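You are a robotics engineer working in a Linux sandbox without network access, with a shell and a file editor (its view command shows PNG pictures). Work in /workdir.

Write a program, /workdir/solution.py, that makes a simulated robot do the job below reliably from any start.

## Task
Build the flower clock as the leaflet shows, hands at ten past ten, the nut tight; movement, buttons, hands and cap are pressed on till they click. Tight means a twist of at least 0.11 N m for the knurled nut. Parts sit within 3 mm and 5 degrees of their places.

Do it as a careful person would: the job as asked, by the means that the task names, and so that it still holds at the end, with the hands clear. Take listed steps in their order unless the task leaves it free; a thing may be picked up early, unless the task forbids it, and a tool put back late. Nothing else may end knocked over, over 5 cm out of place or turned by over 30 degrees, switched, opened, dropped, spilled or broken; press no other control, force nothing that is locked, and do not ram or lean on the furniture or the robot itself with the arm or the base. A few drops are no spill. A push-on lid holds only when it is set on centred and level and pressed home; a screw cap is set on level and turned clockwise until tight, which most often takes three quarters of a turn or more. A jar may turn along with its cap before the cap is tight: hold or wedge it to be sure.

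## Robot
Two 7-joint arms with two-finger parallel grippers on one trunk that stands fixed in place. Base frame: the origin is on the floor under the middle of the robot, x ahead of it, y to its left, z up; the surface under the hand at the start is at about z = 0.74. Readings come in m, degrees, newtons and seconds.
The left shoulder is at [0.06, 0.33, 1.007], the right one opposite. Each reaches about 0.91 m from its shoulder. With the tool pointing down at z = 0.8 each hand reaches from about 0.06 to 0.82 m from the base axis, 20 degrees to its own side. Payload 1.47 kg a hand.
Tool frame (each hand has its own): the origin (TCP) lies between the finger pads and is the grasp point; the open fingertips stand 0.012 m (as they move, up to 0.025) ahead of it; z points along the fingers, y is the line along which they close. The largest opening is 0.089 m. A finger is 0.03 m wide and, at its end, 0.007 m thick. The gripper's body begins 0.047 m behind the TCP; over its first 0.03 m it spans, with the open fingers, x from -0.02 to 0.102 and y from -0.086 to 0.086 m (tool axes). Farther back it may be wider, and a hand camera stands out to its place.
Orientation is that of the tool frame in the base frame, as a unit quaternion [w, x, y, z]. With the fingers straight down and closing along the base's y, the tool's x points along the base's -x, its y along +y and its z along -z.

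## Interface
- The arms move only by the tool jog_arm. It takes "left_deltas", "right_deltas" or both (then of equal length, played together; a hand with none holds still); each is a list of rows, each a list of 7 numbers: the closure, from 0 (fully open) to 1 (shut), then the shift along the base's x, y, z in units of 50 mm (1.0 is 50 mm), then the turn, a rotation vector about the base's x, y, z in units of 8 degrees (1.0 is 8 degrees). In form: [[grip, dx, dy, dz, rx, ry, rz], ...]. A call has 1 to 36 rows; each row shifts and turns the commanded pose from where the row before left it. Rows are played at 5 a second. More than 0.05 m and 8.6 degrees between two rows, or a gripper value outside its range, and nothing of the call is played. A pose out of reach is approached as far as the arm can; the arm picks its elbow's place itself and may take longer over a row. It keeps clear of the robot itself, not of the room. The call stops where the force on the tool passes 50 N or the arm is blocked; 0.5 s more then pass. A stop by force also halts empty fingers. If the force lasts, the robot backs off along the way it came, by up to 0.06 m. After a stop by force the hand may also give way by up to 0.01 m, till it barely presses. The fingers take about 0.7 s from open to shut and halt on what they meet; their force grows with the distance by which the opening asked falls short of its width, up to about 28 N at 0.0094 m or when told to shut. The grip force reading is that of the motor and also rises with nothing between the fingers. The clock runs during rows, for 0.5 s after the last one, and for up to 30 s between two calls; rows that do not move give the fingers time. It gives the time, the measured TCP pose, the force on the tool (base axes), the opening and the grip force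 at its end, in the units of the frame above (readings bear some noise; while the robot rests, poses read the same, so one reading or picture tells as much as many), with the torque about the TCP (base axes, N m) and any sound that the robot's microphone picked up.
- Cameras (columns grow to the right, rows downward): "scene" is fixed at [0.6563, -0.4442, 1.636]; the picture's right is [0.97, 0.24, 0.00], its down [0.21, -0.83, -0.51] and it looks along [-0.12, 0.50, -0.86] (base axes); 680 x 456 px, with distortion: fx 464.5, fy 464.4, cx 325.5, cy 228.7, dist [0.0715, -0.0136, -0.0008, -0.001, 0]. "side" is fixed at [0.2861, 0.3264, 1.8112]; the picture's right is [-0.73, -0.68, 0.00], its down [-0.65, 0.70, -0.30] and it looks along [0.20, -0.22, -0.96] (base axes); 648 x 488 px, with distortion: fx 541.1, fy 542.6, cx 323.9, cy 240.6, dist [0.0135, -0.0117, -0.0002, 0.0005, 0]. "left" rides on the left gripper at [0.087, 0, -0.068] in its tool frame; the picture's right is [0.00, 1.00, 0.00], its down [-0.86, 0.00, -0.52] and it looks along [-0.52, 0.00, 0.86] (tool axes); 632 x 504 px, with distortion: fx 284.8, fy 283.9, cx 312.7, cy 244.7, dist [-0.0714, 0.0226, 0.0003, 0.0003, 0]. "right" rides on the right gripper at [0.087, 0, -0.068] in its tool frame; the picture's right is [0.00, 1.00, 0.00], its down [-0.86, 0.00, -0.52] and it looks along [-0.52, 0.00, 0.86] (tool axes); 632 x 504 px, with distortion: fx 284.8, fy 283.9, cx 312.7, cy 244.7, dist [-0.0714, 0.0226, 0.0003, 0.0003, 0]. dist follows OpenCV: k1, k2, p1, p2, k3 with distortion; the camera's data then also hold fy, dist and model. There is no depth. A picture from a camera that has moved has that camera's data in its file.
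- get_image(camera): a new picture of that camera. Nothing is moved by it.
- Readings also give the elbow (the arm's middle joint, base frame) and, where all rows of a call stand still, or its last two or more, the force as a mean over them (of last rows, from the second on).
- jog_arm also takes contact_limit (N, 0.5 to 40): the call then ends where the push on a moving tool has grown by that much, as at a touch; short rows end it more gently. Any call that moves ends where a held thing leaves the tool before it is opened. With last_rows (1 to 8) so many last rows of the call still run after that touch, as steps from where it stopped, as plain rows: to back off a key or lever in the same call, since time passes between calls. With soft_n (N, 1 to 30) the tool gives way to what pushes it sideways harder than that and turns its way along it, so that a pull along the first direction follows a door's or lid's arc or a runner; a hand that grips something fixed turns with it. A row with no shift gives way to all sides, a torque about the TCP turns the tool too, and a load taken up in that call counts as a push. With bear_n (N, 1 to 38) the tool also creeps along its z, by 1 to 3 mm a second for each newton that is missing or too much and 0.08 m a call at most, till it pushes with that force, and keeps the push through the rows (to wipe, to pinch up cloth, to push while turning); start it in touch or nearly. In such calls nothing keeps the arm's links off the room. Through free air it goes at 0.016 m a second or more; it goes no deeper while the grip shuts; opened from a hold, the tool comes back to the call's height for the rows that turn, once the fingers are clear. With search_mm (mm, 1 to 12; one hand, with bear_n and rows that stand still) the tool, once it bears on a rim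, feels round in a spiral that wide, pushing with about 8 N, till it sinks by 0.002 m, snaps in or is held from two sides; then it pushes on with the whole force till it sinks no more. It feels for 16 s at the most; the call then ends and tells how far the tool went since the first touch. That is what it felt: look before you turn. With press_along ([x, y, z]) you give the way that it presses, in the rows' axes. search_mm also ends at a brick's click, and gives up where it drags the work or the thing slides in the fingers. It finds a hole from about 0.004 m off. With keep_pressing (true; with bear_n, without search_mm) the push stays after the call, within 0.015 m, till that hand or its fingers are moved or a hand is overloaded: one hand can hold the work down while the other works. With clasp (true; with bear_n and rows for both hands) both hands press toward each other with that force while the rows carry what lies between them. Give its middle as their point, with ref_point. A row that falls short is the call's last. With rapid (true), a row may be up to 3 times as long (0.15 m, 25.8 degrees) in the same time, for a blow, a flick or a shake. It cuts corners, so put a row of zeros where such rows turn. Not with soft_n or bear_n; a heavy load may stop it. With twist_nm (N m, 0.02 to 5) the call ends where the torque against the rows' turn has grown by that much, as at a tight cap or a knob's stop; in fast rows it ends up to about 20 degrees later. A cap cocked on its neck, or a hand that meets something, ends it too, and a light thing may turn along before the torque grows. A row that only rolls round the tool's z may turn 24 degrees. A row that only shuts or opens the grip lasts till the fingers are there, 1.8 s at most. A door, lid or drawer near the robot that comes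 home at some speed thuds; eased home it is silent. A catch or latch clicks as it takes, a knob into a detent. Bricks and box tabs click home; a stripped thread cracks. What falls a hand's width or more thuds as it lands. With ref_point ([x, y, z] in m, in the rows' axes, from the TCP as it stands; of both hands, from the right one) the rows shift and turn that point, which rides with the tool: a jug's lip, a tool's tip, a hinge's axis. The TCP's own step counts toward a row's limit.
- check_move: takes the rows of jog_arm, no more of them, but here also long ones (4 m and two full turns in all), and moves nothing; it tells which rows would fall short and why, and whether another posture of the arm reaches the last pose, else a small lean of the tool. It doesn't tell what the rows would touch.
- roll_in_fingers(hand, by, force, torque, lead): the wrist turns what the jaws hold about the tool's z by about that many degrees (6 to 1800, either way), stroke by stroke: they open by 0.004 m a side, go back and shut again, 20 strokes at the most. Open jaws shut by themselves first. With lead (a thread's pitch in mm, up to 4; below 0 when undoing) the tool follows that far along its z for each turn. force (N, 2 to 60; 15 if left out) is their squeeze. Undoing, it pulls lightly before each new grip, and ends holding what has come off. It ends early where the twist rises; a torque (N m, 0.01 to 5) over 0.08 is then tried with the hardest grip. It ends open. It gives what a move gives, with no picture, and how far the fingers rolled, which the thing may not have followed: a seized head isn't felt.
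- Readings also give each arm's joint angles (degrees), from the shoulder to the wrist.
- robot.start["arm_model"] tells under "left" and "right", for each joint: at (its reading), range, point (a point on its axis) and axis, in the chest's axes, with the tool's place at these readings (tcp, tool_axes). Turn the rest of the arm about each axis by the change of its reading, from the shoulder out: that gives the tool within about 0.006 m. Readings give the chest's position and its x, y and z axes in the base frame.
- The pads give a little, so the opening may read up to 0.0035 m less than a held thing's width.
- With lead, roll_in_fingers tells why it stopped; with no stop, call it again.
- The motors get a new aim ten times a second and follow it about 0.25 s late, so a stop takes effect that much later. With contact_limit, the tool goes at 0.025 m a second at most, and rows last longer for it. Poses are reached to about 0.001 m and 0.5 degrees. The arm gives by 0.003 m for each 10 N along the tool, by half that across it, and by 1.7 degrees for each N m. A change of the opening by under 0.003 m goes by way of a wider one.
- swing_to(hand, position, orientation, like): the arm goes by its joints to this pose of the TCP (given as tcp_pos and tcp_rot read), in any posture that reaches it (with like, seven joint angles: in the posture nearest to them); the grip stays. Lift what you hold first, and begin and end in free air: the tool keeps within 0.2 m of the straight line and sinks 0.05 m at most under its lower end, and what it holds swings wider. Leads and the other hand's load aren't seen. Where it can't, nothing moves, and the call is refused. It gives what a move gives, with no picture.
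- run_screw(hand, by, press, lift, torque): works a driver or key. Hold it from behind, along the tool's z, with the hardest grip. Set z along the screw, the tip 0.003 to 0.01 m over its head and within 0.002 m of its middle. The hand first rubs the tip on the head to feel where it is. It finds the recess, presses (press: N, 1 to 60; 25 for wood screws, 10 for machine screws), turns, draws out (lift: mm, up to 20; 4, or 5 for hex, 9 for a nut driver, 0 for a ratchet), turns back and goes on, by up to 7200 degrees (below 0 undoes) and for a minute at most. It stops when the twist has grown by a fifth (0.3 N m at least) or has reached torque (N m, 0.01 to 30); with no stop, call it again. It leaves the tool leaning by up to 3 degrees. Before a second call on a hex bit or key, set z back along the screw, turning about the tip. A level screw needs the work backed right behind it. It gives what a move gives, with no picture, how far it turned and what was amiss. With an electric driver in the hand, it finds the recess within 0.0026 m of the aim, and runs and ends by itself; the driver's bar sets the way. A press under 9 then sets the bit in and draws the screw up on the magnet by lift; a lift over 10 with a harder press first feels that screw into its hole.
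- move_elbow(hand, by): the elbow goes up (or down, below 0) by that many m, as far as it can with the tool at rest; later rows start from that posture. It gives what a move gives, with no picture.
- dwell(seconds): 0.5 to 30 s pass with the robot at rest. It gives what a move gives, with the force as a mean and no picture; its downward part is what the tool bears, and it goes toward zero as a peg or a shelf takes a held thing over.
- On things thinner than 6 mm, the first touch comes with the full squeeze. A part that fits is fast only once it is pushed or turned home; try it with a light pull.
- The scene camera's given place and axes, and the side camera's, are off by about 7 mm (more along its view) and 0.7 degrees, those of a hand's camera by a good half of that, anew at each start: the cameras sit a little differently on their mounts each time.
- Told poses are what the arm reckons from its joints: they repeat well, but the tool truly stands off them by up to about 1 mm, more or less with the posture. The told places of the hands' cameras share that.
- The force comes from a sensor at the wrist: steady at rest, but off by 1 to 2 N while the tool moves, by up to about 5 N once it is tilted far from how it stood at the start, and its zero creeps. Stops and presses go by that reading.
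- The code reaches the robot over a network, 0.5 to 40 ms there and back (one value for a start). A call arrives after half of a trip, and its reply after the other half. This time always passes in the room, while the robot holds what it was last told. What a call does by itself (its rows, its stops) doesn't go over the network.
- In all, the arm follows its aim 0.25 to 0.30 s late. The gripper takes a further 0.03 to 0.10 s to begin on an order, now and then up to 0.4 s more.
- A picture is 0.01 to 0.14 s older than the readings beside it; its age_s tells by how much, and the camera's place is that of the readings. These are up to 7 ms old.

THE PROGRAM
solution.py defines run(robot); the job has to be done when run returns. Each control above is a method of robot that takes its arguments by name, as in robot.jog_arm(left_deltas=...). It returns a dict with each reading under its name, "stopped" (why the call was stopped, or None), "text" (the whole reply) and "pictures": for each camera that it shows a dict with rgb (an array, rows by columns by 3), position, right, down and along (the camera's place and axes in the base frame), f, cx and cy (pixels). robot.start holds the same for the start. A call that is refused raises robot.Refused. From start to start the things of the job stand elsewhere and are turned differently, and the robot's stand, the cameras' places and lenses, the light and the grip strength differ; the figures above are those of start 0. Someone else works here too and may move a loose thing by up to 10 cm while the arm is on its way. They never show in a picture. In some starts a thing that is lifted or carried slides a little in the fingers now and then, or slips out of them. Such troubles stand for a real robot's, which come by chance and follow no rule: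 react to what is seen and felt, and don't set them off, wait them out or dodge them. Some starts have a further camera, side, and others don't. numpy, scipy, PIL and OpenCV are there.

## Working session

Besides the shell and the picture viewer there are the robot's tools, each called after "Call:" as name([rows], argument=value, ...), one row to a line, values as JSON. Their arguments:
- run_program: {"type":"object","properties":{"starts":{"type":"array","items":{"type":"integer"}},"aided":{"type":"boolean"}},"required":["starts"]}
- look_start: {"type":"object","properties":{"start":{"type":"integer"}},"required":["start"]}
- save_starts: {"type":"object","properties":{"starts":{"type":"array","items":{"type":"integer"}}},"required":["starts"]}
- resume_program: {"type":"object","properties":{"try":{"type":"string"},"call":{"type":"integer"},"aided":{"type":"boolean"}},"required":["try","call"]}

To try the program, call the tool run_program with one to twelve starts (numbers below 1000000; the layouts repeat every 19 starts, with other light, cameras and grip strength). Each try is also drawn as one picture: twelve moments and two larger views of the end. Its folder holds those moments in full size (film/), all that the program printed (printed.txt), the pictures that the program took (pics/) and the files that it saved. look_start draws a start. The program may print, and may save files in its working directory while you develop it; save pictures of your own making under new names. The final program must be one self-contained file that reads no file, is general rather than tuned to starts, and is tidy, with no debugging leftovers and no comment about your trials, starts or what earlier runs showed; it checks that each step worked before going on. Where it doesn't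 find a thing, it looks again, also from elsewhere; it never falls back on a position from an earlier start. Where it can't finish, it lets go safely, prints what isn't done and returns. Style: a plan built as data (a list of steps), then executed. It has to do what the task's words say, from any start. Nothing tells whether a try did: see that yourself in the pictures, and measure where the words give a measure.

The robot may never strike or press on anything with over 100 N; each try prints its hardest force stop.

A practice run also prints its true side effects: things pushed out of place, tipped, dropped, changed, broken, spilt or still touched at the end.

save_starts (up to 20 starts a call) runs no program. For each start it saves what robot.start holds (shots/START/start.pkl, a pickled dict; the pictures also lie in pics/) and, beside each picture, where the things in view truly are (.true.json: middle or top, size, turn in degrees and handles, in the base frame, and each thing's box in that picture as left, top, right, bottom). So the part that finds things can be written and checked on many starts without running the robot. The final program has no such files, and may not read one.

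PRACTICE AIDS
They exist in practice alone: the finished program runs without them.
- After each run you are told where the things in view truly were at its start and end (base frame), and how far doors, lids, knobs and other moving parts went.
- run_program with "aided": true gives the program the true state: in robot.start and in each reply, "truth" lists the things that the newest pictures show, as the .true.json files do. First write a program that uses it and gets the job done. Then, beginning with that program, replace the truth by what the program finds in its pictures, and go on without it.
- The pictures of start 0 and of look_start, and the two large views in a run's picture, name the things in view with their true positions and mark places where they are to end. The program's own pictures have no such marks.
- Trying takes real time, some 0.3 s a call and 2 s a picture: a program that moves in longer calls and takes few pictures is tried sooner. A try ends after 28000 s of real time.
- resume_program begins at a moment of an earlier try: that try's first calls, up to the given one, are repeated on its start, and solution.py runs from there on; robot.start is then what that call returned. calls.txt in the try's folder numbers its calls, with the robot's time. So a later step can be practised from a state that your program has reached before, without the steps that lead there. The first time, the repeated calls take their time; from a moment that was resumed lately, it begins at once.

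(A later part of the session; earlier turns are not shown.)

```bash
cd /workdir && wc -l src/*.py && cat build.py
```

```text
  104 src/a_head.py
  211 src/b_view.py
  137 src/c_parts.py
   73 src/d_gripper.py
  292 src/e_scene.py
  172 src/f_arm.py
  147 src/g_planner.py
  481 src/h_builder.py
   48 src/i_plan.py
  117 src/z_dev.py
 1782 total
"""python build.py [final] [until=N] [resume=runs/xxx:step]"""
import sys,glob,base64,zlib,re
a=dict(x.split('=') if '=' in x else (x,1) for x in sys.argv[1:])
src=''.join(open(f).read() for f in sorted(glob.glob('/workdir/src/[a-y]_*.py')))
if 'final' not in a:
    d=open('/workdir/src/z_dev.py').read()
    if 'until' in a: d=d.replace('UNTIL = 99','UNTIL = '+a['until'])
    if 'resume' in a:
        r,s=a['resume'].split(':'); 
        f=[f for f in (f'{r}/st/step{s}.z',f'{r}/step{s}.z') if glob.glob(f)][0]
        d=d.replace('RESUME = None','RESUME = '+repr(base64.b64encode(open(f,'rb').read())))
        print([l for l in open(r+'/log.txt') if l.startswith(f'=== step {s} ')])
    src+=d
compile(src,'solution.py','exec'); open(a.get('out','/workdir/solution.py'),'w').write(src); print(len(src.splitlines()),'lines')
```

```bash
cd /workdir && cat src/a_head.py src/f_arm.py
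```

```text
"""Builds the flower clock: movement, washers, dial, nut, twelve buttons, two hands and the cap.

Every part is found with the hand cameras by fitting its known shape to the edges in the pictures.
The job is a list of steps (make_plan); each step is carried out, checked and, if need be, repeated.
Lengths are in metres, angles in degrees, forces in newtons.
"""
import copy
import itertools
import re
from dataclasses import dataclass, replace
from functools import cached_property

import cv2
import numpy as np
from scipy.spatial.transform import Rotation

MM = 0.001
UP = np.array([0.0, 0.0, 1.0])


# ---------------------------------------------------------------- geometry

def unit(v):
    v = np.asarray(v, float)
    return v / max(np.linalg.norm(v), 1e-12)


def wrap(angle):
    return (angle + 180.0) % 360.0 - 180.0


def heading(angle):
    return np.array([np.cos(np.radians(angle)), np.sin(np.radians(angle)), 0.0])


def azimuth(v):
    return float(np.degrees(np.arctan2(v[1], v[0])))


def flat(v):
    return float(np.hypot(v[0], v[1]))


def turn(rotation_vector):
    return cv2.Rodrigues(np.radians(np.asarray(rotation_vector, float)))[0]


def turn_of(matrix):
    return Rotation.from_matrix(matrix).as_rotvec(degrees=True)


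class Pose:
    """A rigid frame: origin p, axes in the columns of R."""

    def __init__(self, p=(0, 0, 0), R=None):
        self.p = np.array(p, float)
        self.R = np.eye(3) if R is None else np.array(R, float)

    @classmethod
    def level(cls, p, yaw=0.0):
        return cls(p, turn(UP * yaw))

    def __call__(self, points):
        return np.asarray(points, float) @ self.R.T + self.p

    def __mul__(self, other):
        return Pose(self(other.p), self.R @ other.R)

    def inverse(self):
        return Pose(-self.R.T @ self.p, self.R.T)

    def shifted(self, by):
        return Pose(self.p + by, self.R)

    def nudged(self, step):
        """Shifted by step[:3] and turned about its origin by step[3:], both in the outer axes."""
        return Pose(self.p + step[:3], turn(step[3:]) @ self.R)

    def levelled(self):
        """Set upright by the shortest turn."""
        return Pose(self.p, turn(unit(np.cross(self.R[:, 2], UP)) * self.tilt) @ self.R)

    @property
    def yaw(self):
        return azimuth(self.R[:, 0])

    @property
    def tilt(self):
        return float(np.degrees(np.arccos(np.clip(self.R[2, 2], -1, 1))))


def circle(radius, z=0.0, centre=(0, 0), count=72):
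    a = np.linspace(0, 2 * np.pi, count, endpoint=False)
    return np.c_[centre[0] + radius * np.cos(a), centre[1] + radius * np.sin(a), np.full(count, z)]


def lathe(profile, centre=(0, 0), count=72):
    """Points of a round body; profile lists (radius, height) in mm."""
    return np.vstack([circle(r * MM, z * MM, centre, count) for r, z in profile])


def box(xs, ys, zs):
    """Corners of a box whose bounds are given in mm."""
    return np.array([(x, y, z) for x in xs for y in ys for z in zs]) * MM


# ---------------------------------------------------------------- the arms

ROW_SHIFT, ROW_TURN = 50 * MM, 8.0
WRIST_BEHIND_TCP = 0.247
GIVE = 0.55 * MM            # how far the tool yields upward for each newton
OUTWARD_DRIFT = 0.22        # pressed down, it would slide away from the shoulder by this share of the way
POSTURE = [55, -35, -30, 125, -20, 80, -110]


class Trouble(Exception):
    """Something went wrong that another attempt may mend."""


@dataclass
class Load:
    """A part in the fingers; its pose is in the tool's frame."""
    kind: Kind
    grip: Grip
    pose: Pose


def tool_yaw(tool):
    return azimuth(tool.R[:, 1]) - 90


class Arm:
    """One arm with its gripper and camera. Its pose is kept in the frame in which its camera is told."""

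    def __init__(self, robot, hand):
        self.robot, self.hand = robot, hand
        self.side = 1 if hand == "left" else -1
        self.shoulder = np.array([0.06, 0.33 * self.side, 1.007])
        self.home = Pose((0.34, 0.47 * self.side, 1.0), pointing_down(50 * self.side))
        self.bias, self.correction = np.zeros(3), None
        self.opening, self.load, self.sounds, self.free_push = OPEN, None, [], 0.0
        self.read(robot.start)

    def read(self, reply):
        w, x, y, z = reply[self.hand + "_tcp_rot"]
        self.pose = Pose(self.bias + reply[self.hand + "_tcp_pos"], Rotation.from_quat([x, y, z, w]).as_matrix())
        self.width = max(reply[self.hand + "_gripper_width"], 0.0)
        self.squeeze = reply[self.hand + "_grasp_force"]
        self.push = reply[self.hand + "_wrist_force"][2]
        self.twist = reply[self.hand + "_ft_torque"][2]
        self.roll = reply[self.hand + "_joint angles"][6]
        self.stopped = reply.get("stopped")
        self.sounds += re.findall("snap|pop", str(reply.get("heard")))

    def look(self):
        view = HandView(self.robot.get_image(camera=self.hand)["pictures"][self.hand], self.width, self.correction)
        self.bias += 0.4 * (view.tool.p - self.pose.p)
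        self.pose = view.tool
        return view

    def holds(self):
        return abs(self.width - self.load.grip.width) < 3 * MM and self.squeeze > 1.5

    @property
    def clicked(self):
        return self.sounds[-1:] == ["snap"]

    def rows(self, shift=(0, 0, 0), rotation=(0, 0, 0), step=40 * MM, turn_step=8.4):
        count = int(np.ceil(max(np.linalg.norm(shift) / step, np.linalg.norm(rotation) / turn_step, 1)))
        row = np.r_[1 - self.opening / OPEN, np.array(shift) / ROW_SHIFT / count, np.array(rotation) / ROW_TURN / count]
        return [row.tolist()] * count

    def rows_between(self, start, goal, step=40 * MM):
        return self.rows(goal.p - start.p, turn_of(goal.R @ start.R.T), step)

    def play(self, rows, **limits):
        """Plays rows; tells whether one of the limits ended them."""
        for first in range(0, len(rows), 36):
            self.read(self.robot.jog_arm(**{self.hand + "_deltas": rows[first:first + 36]}, **limits))
            if self.load and not self.holds():
                self.load = None
                raise Trouble("the part slipped out of the fingers")
            if self.stopped and not limits:
                raise Trouble(self.stopped)
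            if self.stopped:
                return True
        return False

    def rest(self, count=3):
        self.play(self.rows() * count)

    def move(self, goal, step=20 * MM):
        self.play(self.rows_between(self.pose, goal, step) + self.rows())

    def shift(self, by, step=20 * MM):
        self.play(self.rows(by, step=step) + self.rows())

    def feel(self, by, limit=2.0, step=2 * MM, aside=None):
        """Moves, after a small step aside, till the tool meets something; tells whether it did."""
        rows = [] if aside is None else self.rows(aside, step=step)
        return self.play(rows + self.rows(by, step=step) + self.rows(), contact_limit=limit)

    def wiggle(self, radius, force):
        """Circles while bearing on what is below, so that the load finds its hole; ends where it is held sideways."""
        self.shift(self.downward * GIVE * force)
        spiral = [heading(angle) * radius * (0.4 + angle / 1200) for angle in range(0, 721, 45)]
        steps = np.diff([np.zeros(3), *spiral, np.zeros(3)], axis=0)
        self.play([self.rows(step)[0] for step in steps], contact_limit=force + 2)

    def caught(self):
        """Tells by a light pull whether the load is fast to something; if so, the pull is undone."""
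        self.ease()
        self.play(self.rows(UP * 3 * MM) + self.rows() * 3)
        caught = self.push < self.free_push - 1.3
        if caught:
            self.shift(-UP * 3 * MM)
        return caught

    def open_to(self, opening):
        self.opening, self.load = min(opening, OPEN), None
        self.play(self.rows())

    def close_on(self, load):
        self.opening = load.grip.width - 2 * MM if load.grip.gentle else 0.0
        self.play(self.rows())
        self.load = load
        if not self.holds():
            self.load = None
            raise Trouble("the fingers did not close on the part")

    @property
    def downward(self):
        """The way to move for a push straight down."""
        return -UP - OUTWARD_DRIFT * heading(azimuth(self.pose.p - self.shoulder))

    def ease(self):
        """Backs off till the tool hardly presses."""
        for _ in range(3):
            if self.push - self.free_push < 1.2:
                break
            self.shift(-self.downward * 0.9 * GIVE * (self.push - self.free_push))

    def wrist(self, tool):
        return tool.p - WRIST_BEHIND_TCP * tool.R[:, 2] - self.shoulder

    def spin_to(self, goal):
        """The turn about the vertical that leads to a goal within the wrist's range, and its last joint's angle then."""
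        swing = wrap(azimuth(self.wrist(goal)) - azimuth(self.wrist(self.pose)))
        roll = wrap(self.roll + self.side * (tool_yaw(goal) - tool_yaw(self.pose) - swing))
        return self.side * (roll - self.roll) + swing, roll

    def travel(self, way_out, way_in):
        """Goes through two lists of poses; between them the tool turns."""
        spin = self.spin_to(way_in[-1])[0]
        start, end = way_out[-1], way_in[0]
        rest = turn_of(turn(-UP * spin) @ end.R @ start.R.T)
        between = [Pose(start.p + share * (end.p - start.p), turn(UP * spin * share) @ turn(rest * share) @ start.R)
                   for share in np.linspace(0, 1, int(abs(spin) / 100) + 2)[1:-1]]
        path, rows = [self.pose, *way_out, *between, *way_in], []
        for a, b in zip(path, path[1:]):
            if np.linalg.norm(b.p - a.p) > 0.1 * MM or not np.allclose(a.R, b.R):
                lifting = b is way_out[0]
                rows += self.rows_between(a, b, 20 * MM if lifting else 40 * MM) + self.rows() * lifting
        self.play(rows + self.rows())
        self.free_push, miss = self.push, way_in[-1].inverse() * self.pose
        if np.linalg.norm(miss.p) > 6 * MM or np.linalg.norm(turn_of(miss.R)) > 4:
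            raise Trouble("the arm fell short")

    def swing_home(self):
        """Goes to its waiting place and takes its usual posture there; the tool must be in free air."""
        high = Pose((*self.pose.p[:2], max(self.pose.p[2], 0.95)), self.pose.R)
        swing = azimuth(self.home.p - self.shoulder) - azimuth(high.p - self.shoulder)
        aside = Pose(self.home.p, turn(UP * swing) @ high.R)
        self.play(self.rows_between(self.pose, high) + self.rows_between(high, aside))
        x, y, z, w = Rotation.from_matrix(self.home.R).as_quat().tolist()
        self.read(self.robot.swing_to(hand=self.hand, position=self.home.p.tolist(), orientation=[w, x, y, z], like=POSTURE))
```

```bash
cd /workdir && cat src/g_planner.py src/i_plan.py src/z_dev.py
```

```text
# ---------------------------------------------------------------- choosing grasps and placings

TRAVEL_HEIGHT = 68 * MM     # of the fingertips and their load over the mat
LONGEST_REACH = 0.718
GRIPPER_BODY = np.vstack([box((-22, 22), (-86, -60, -30, 0, 30, 60, 86), (-47,)), box((60, 102), (-24, 0, 24), (-47,)),
                          box((-38, 38, 80, 117), (-40, 0, 40), (-77,))]
                         + [circle(55 * MM, -z * MM, count=12) for z in (110, 170, 250)])


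def finger_points(width, play):
    """Points on the fingers while they open and close on a width: first the tips, then higher up."""
    inner, outer = width / 2 / MM, (width / 2 + play) / MM
    spans = (inner + 1, inner + 6, outer + 6)
    points = np.vstack([box((-12, -6, 0, 6, 12), spans, (0,)), box((-17, 17), spans, (-4, -22)),
                        box((-9, 0, 9), (outer + 12.8,), (-13,)), box((-17, 0, 17), (outer + 19,), (-38,))])
    return np.vstack([points, points * (1, -1, 1)]) + (0, 0, tip_reach(width))


@dataclass
class Grasp:
    arm: Arm
    load: Load
    tool: Pose
    play: float
    on_ground: bool             # its height is set by what lies under the fingertips


class Planner:
    """Weighs poses of the tool against the scene, in which one thing may be left out."""

    def __init__(self, scene, without=None, tight=False):
        self.scene, self.tight = scene, tight
        self.heights = scene.heights(without)
        self.near, self.wide, self.far = (cv2.dilate(self.heights, disc(size)) for size in (1 if tight else 3, 7, 9))

    def sinking(self, tool, fingers, clearance=0.0):
        """How far the tool must rise to be clear, and a cost for how narrowly it is clear then."""
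        fingers, body = tool(fingers), tool(GRIPPER_BODY)
        under = cells(fingers)
        rise = max((self.near[under] - fingers[:, 2]).max() + clearance, (self.far[cells(body)] - body[:, 2]).max() + 3 * MM, 0)
        return rise, np.clip((self.wide[under] - fingers[:, 2] - rise) / MM, 0, 6).max()

    def strain(self, arm, tool):
        """A cost for being near the end of the arm's reach or of the wrist's range."""
        lifted = Pose((*tool.p[:2], max(tool.p[2], self.scene.mat_height + TRAVEL_HEIGHT + 26 * MM)), tool.R)
        reach, roll = np.linalg.norm(arm.wrist(lifted)), abs(arm.spin_to(tool)[1])
        if reach > LONGEST_REACH or roll > 165:
            return np.inf
        return max(reach - 0.68, 0) / 0.008 + max(roll - 120, 0) / 5

    def grasps(self, arm, thing, grip):
        """The ways in which an arm can take a grip on a thing, with their costs."""
        play = min(grip.play, 3 * MM) if self.tight else grip.play
        fingers, pose, sites = finger_points(grip.width, play), thing.pose, grip.sites
        axes, floor = pose.R, grip.floor
        if thing.kind.round and not thing.upright:
            axes, floor = np.eye(3), None
            if pose.tilt < 165:
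                sites = [(sites[0][0], azimuth(pose.R[:, 2]) + flip) for flip in (0, 180)]
        for (site, yaw), lean, offset in itertools.product(sites, grip.leans, grip.offsets):
            R = axes @ pointing_down(yaw, lean)
            tool = Pose(pose(site) - R @ (offset * MM, 0, tip_reach(grip.width) - grip.bite), R)
            strain = self.strain(arm, tool)
            if strain == np.inf:
                continue
            rise, narrow = self.sinking(tool, fingers, grip.clearance)
            if floor is not None:
                rise = max(rise, floor + grip.clearance - (pose.inverse() * tool)(fingers)[:, 2].min())
            bite = grip.bite - rise * np.cos(np.radians(lean))
            along = offset * MM - rise * np.sin(np.radians(lean))
            if bite >= grip.least_bite and abs(along) < 11 * MM:
                tool = tool.shifted(UP * rise)
                cost = (strain + narrow + 6 * (grip.bite - bite) / (grip.bite - grip.least_bite) + abs(along) / (3 * MM)
                        + max(lean / 6, -lean / 4) + abs(arm.spin_to(tool)[0]) / 50)
                yield cost, Grasp(arm, Load(thing.kind, grip, tool.inverse() * pose), tool, play, rise > 0)

    def fittings(self, arm, load, seat):
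        """The poses on the clock that the arm can give its load at a seat, with their costs."""
        fingers = finger_points(load.grip.width, 3.5 * MM)
        for yaw in range(0, 360 if load.kind.round else 1, 15):
            target = seat * Pose.level((0, 0, 0), yaw)
            tool = self.scene.clock.pose * target * load.pose.inverse()
            rise, narrow = self.sinking(tool.shifted(UP * 3 * MM), fingers)
            if rise < 0.5 * MM:
                yield self.strain(arm, tool) + narrow, tool, target

    @cached_property
    def free_spot(self):
        """A bare place on the mat that both arms reach."""
        bare = (abs(self.heights - self.scene.mat_height) < 0.5 * MM).astype(np.uint8)
        room = cv2.distanceTransform(bare, cv2.DIST_L2, 5) * CELL
        reach = np.hypot(GRID[..., 0] - 0.06, abs(GRID[..., 1]) + 0.33)
        merit = np.minimum(room, 65 * MM) - 0.3 * np.maximum(reach - 0.65, 0) - 0.01 * reach
        return GRID[np.unravel_index(merit.argmax(), merit.shape)] + UP * self.scene.mat_height

    def set_downs(self, arm, load):
        """Poses of the tool that leave its load at the free spot, upright or else on its side, with their costs."""
        kind, fingers = load.kind, finger_points(load.grip.width, 4 * MM)
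        if kind is DIAL:
            for yaw in range(0, 360, 15):
                tool = self.scene.board * DIAL_STAND * Pose.level((0, 0, 0), yaw) * load.pose.inverse()
                yield self.strain(arm, tool), tool
            return
        for lean, yaw in itertools.product(LEANS + (60,), range(0, 360, 20)):
            R = pointing_down(yaw, lean)
            part = Thing(kind, Pose((0, 0, 0), R) * load.pose)
            if part.pose.tilt > (108 if kind.tumbles else 20):
                continue
            tipping = part.pose.tilt / 5 if part.pose.tilt < 42 else 20 + abs(part.pose.tilt - 85) / 3
            lowest = min(solid[:, 2].min() for solid in part.body)
            tool = Pose(self.free_spot - (*part.middle[:2], lowest), R)
            drop, narrow = self.sinking(tool, fingers)
            if drop < 8 * MM:
                yield self.strain(arm, tool) + tipping + drop / MM + narrow + abs(lean) / 15, tool.shifted(UP * drop)

    def best_grasp(self, arms, thing, seat, surcharge):
        """The cheapest grasp that lets an arm fit the thing at a seat or, failing that, bring it to the free spot."""
        kind = thing.kind
        options = [(cost + surcharge(grasp) + 18 * (grip is kind.carry), grasp)
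                   for grip in [kind.grip] * thing.upright + [kind.carry]
                   for arm in arms for cost, grasp in self.grasps(arm, thing, grip)]
        best, best_cost, endings = None, np.inf, {}
        for cost, grasp in sorted(options, key=lambda option: option[0]):
            if cost >= best_cost:
                break
            arm, load = grasp.arm, grasp.load
            key = (arm, load.grip, *np.round(load.pose.p / MM), *np.round(load.pose.R[:, 2 if kind.round else 0], 1))
            if key not in endings:
                ways = self.fittings(arm, load, seat) if load.grip is kind.grip else self.set_downs(arm, load)
                endings[key] = min((way[0] for way in ways), default=np.inf)
            if cost + endings[key] < best_cost:
                best, best_cost = grasp, cost + endings[key]
        return best

    def viewpoints(self, arm, thing, grasp):
        """Poses of the tool from which the camera has a clear sight of a thing, with their costs."""
        fingers, top = finger_points(grasp.load.grip.width, grasp.play), thing.middle + UP * thing.kind.height / 2
        others = [Pose(grasp.tool.p, pointing_down(yaw, lean)) for yaw in range(0, 360, 30) for lean in (0, 24, 48)]
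        for option, extra in itertools.product([grasp.tool] + others, (0, 50 * MM, 110 * MM)):
            tool = Pose((*option.p[:2], self.scene.mat_height + TRAVEL_HEIGHT + 26 * MM + extra), option.R)
            sight = top + np.linspace(0, 0.5, 40)[:, None] * (tool(CAMERA_MOUNT.p) - top)
            blocked = np.clip((self.near[cells(sight)] - sight[:, 2]).max() / MM, 0, 10)
            if self.sinking(tool, fingers)[0] == 0:
                turned = np.linalg.norm(turn_of(option.R @ grasp.tool.R.T))
                yield 0.3 * self.strain(arm, tool) + 2 * blocked + turned / 25 + extra / (25 * MM), tool


# ---------------------------------------------------------------- the plan

@dataclass
class Step:
    """One part to be fitted. Seats are given on the case until the dial is on, and on the dial after that."""
    name: str
    kind: Kind
    seat: Pose
    entry: float                # the height over the seat at which the part starts onto its close fit
    fasten: object              # the builder's method that makes it fast
    force: float = 0.0
    touch: float = 2.0          # the force at which lowering it ends
    rest: float = 0.0           # the height over the seat at which it then stands


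def make_plan():
    """The steps of the leaflet, in its order."""
    def on_shaft(height, hour=0.0):
        return Pose.level(UP * height * MM, -30 * hour)

    buttons = [Step(f"{BUTTONS[hour % 4].name} at {hour or 12}", BUTTONS[hour % 4], Pose(on_dial(hour, PEG_CIRCLE)),
                    3.7 * MM, Builder.press, force=10, touch=4) for hour in range(12)]
    return [
        Step("movement", MOVEMENT, on_shaft(9), 4.4 * MM, Builder.press, force=20, touch=3),
        Step("rubber washer", RUBBER_WASHER, on_shaft(23.1), 15.2 * MM, Builder.lay),
        Step("dial", DIAL, on_shaft(32), 19.8 * MM, Builder.lay, touch=2.5),
        Step("brass washer", BRASS_WASHER, on_shaft(0), 6.3 * MM, Builder.lay),
        Step("nut", NUT, on_shaft(1.8), 4.5 * MM, Builder.screw, force=8, rest=4.5 * MM),
        *buttons,
        Step("hour hand", HOUR_HAND, on_shaft(11, 10 + 10 / 60), 5 * MM, Builder.press, force=10, touch=3),
        Step("minute hand", MINUTE_HAND, on_shaft(16, 10 / 5), 5.5 * MM, Builder.press, force=10, touch=3),
        Step("cap", CAP, on_shaft(22), 5 * MM, Builder.press, force=10, touch=7),
    ]


def run(robot):
    plan = make_plan()
    builder = Builder(robot, plan)
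    try:
        builder.survey()
        while plan and builder.carry_out(plan[0]):
            plan.pop(0)
        builder.withdraw()
    except (Trouble, robot.Refused) as trouble:
        print(trouble)
    print("Not done: " + ", ".join(step.name for step in plan) if plan else "The clock is built.")


# ================================================================ DEV ONLY
import pickle, io, zlib, base64, time, traceback, functools, sys
np.set_printoptions(precision=2, suppress=True, linewidth=250)
_ALLK = [DIAL, CASE, MOVEMENT, RUBBER_WASHER, BRASS_WASHER, NUT, CAP, HOUR_HAND, MINUTE_HAND] + BUTTONS
_IDS = {}
for _k in _ALLK:
    _IDS['K' + _k.name] = _k
    for _a in ('grip', 'carry'):
        if getattr(_k, _a): _IDS[_a + _k.name] = getattr(_k, _a)
_BYID = {id(v): k for k, v in _IDS.items()}
_CLS = {n: globals()[n] for n in ('Builder', 'Arm', 'Scene', 'Thing', 'Pose', 'Load', 'Grasp', 'Kind', 'Grip')}
class _P(pickle.Pickler):
    light = False
    def persistent_id(s, o):
        if isinstance(o, Tap): return 'robot'
        if isinstance(o, type) and o.__name__ in _CLS: return 'C' + o.__name__
        if s.light and isinstance(o, np.ndarray) and o.size > 100000: return 'big'
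        return _BYID.get(id(o))
class _U(pickle.Unpickler):
    robot = big = None
    def persistent_load(s, k): return s.robot if k == 'robot' else s.big if k == 'big' else _CLS[k[1:]] if k[0] == 'C' else _IDS[k]
def dumps(o, light=False):
    f = io.BytesIO(); p = _P(f); p.light = light; p.dump(o); return zlib.compress(f.getvalue())
def loads(b, robot=None, big=None):
    u = _U(io.BytesIO(zlib.decompress(b))); u.robot = robot; u.big = big; return u.load()
_LOG = [None]
def log(*a):
    if _LOG[0]: print(*a, file=_LOG[0], flush=True)
def mm(p): return '(' + ' '.join(f'{x * 1000:.1f}' for x in p) + ')'
def ps(p): return f'{mm(p.p)} y{p.yaw:.1f} t{p.tilt:.1f}'
def where():
    f, out = sys._getframe(2), []
    while f:
        if f.f_code.co_name not in ('_co', 'play', 'call', 'wrapped', 'run', 'carry_out', '<module>') and f.f_globals is globals(): out.append(f.f_code.co_name)
        f = f.f_back
    return '.'.join(out[::-1][-4:])
class Tap:
    def __init__(s, robot, calls=0):
        s.r, s.start, s.Refused, s.calls, s.builder, s.t, s.pics = robot, robot.start, robot.Refused, calls, None, 0, 0
    def __getattr__(s, name):
        def call(**k):
            if name == 'get_image' and s.builder: open(f'look{s.calls + 1}.z', 'wb').write(dumps(s.builder, True))
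            s.calls += 1
            try: r = getattr(s.r, name)(**k)
            except s.Refused as e:
                log(s.calls, name, 'REFUSED', e); raise
            h = k.get('hand') or k.get('camera') or ('left' if 'left_deltas' in k else 'right')
            s.t = r.get('time', s.t); s.pics += name == 'get_image'
            rows = np.array(k.get(h + '_deltas', np.zeros((0, 7))))
            what = f'{len(rows)}r d{mm(rows[:, 1:4].sum(0) * .05)} a{np.linalg.norm(rows[:, 4:].sum(0)) * 8:.0f}' if len(rows) else f'{name} #{s.pics}'
            lim = {a: round(b, 2) if isinstance(b, float) else b for a, b in k.items() if not a.endswith('deltas') and name == 'jog_arm'}
            if name == 'get_image': log(s.calls, h[0], where(), what)
            else:
                log(f"{s.calls} {s.t:.0f}s {h[0]} {where()} {what} {lim or ''} -> {mm(r[h + '_tcp_pos'])} F{r[h + '_wrist_force']} Tz{r[h + '_ft_torque'][2]} w{r[h + '_gripper_width'] * 1000:.1f} g{r[h + '_grasp_force']} q7 {r[h + '_joint angles'][6]:.0f}", str(r.get('stopped') or '')[:60], r.get('heard') or '')
            return r
        return call
def spy(cls, name, tell):
    if not hasattr(cls, name): return
    f = getattr(cls, name)
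    @functools.wraps(f)
    def wrapped(s, *a, **k):
        t = time.process_time()
        try: r = f(s, *a, **k)
        except Trouble as e:
            log(f'   {name}: TROUBLE {e}'); raise
        try: log(f'   {name} {time.process_time() - t:.1f}s:', tell(s, r, *a, **k))
        except Exception as e: log(f'   {name} (tell failed {e!r})')
        return r
    setattr(cls, name, wrapped)
_LASTFIT = [None]
_fit_init = Fit.__init__
def _fi(s, *a, **k):
    _fit_init(s, *a, **k); _LASTFIT[0] = s
Fit.__init__ = _fi
def lf(): f = _LASTFIT[0]; return f'[sup {f.support:.2f} n{f.count} b{f.bloom:.2f}]'
def th(t): return t and f'{t.kind.name} {ps(t.pose)} s{t.score:.2f}'
def gs(g): return f'{g.arm.hand} {"grip" if g.load.grip is g.load.kind.grip else "CARRY"} {mm(g.tool.p)} yaw {wrap(tool_yaw(g.tool)):.0f} lean {180 - g.tool.tilt:.0f} in{mm(g.load.pose.p)} ground {g.on_ground} play {g.play}'
spy(Builder, 'see_clock', lambda s, r, *a, **k: f'{r} {ps(s.scene.clock.pose)} {lf()}')
spy(Builder, 'see_load', lambda s, r, v: f'{ps(s.arm.load.pose)} world {ps(v.tool * s.arm.load.pose)} {lf()}')
spy(Builder, 'seen_at', lambda s, r, v, st, h: f'{th(r)} miss {ps((s.scene.clock.pose * st.seat).inverse() * r.pose)} {lf()}')
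spy(Builder, 'inspect', lambda s, r, t: f'{th(t)} -> {th(r)}')
spy(Builder, 'plan_grasp', lambda s, r, t, *a: f'{th(t)}: {gs(r[1])}')
spy(Builder, 'calibrate', lambda s, r, arm, t: f'{th(t)} corr {mm(arm.correction.p)} {turn_of(arm.correction.R)}')
spy(Builder, 'survey', lambda s, r: f'board {ps(s.scene.board)} leaflet {ps(s.scene.leaflet)} clock {ps(s.scene.clock.pose)}\n' + '\n'.join('      ' + th(t) for t in s.scene.things))
spy(Builder, 'gap', lambda s, r, t: f'{r * 1000:.1f} off {mm((s.arm.pose * s.arm.load.pose).p - (s.scene.clock.pose * t).p)}')
spy(Scene, 'locate_board', lambda s, r, *a: f'{ps(s.board)} {lf()}')
RESUME = None
UNTIL = 99
_carry = Builder.carry_out
def _co(s, step):
    tap = s.left.robot; i = [p.name for p in make_plan()].index(step.name)
    if i >= UNTIL: return False
    open(f'step{i}.z', 'wb').write(dumps((s, tap.calls, i)))
    log(f'=== step {i} {step.name} after call {tap.calls}'); t, c = tap.t, tap.calls
    r = _carry(s, step)
    _TIMES.append(f'{i}:{tap.t - t:.0f}' + ('' if r else '!'))
    return r
Builder.carry_out = _co
_TIMES = []
_run, _plan, _binit, _survey = run, make_plan, Builder.__init__, Builder.survey
def run(robot):
    global make_plan
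    import os
    _LOG[0] = open('log.txt', 'w'); tap = Tap(robot); t0 = time.time(); first = [0]
    def init(s, robot, plan):
        _binit(s, robot, plan); tap.builder = s
        if RESUME:
            b, tap.calls, i = loads(base64.b64decode(RESUME), tap)
            s.__dict__.update(b.__dict__); del plan[:i]
    Builder.__init__ = init
    if RESUME: Builder.survey = lambda s: None
    try: _run(tap)
    except Exception:
        print(traceback.format_exc()[-1200:]); log(traceback.format_exc())
    print(f'sim {tap.t:.0f}s real {time.time() - t0:.0f}s cpu {time.process_time():.0f}s calls {tap.calls} pics {tap.pics}', ' '.join(_TIMES))
```

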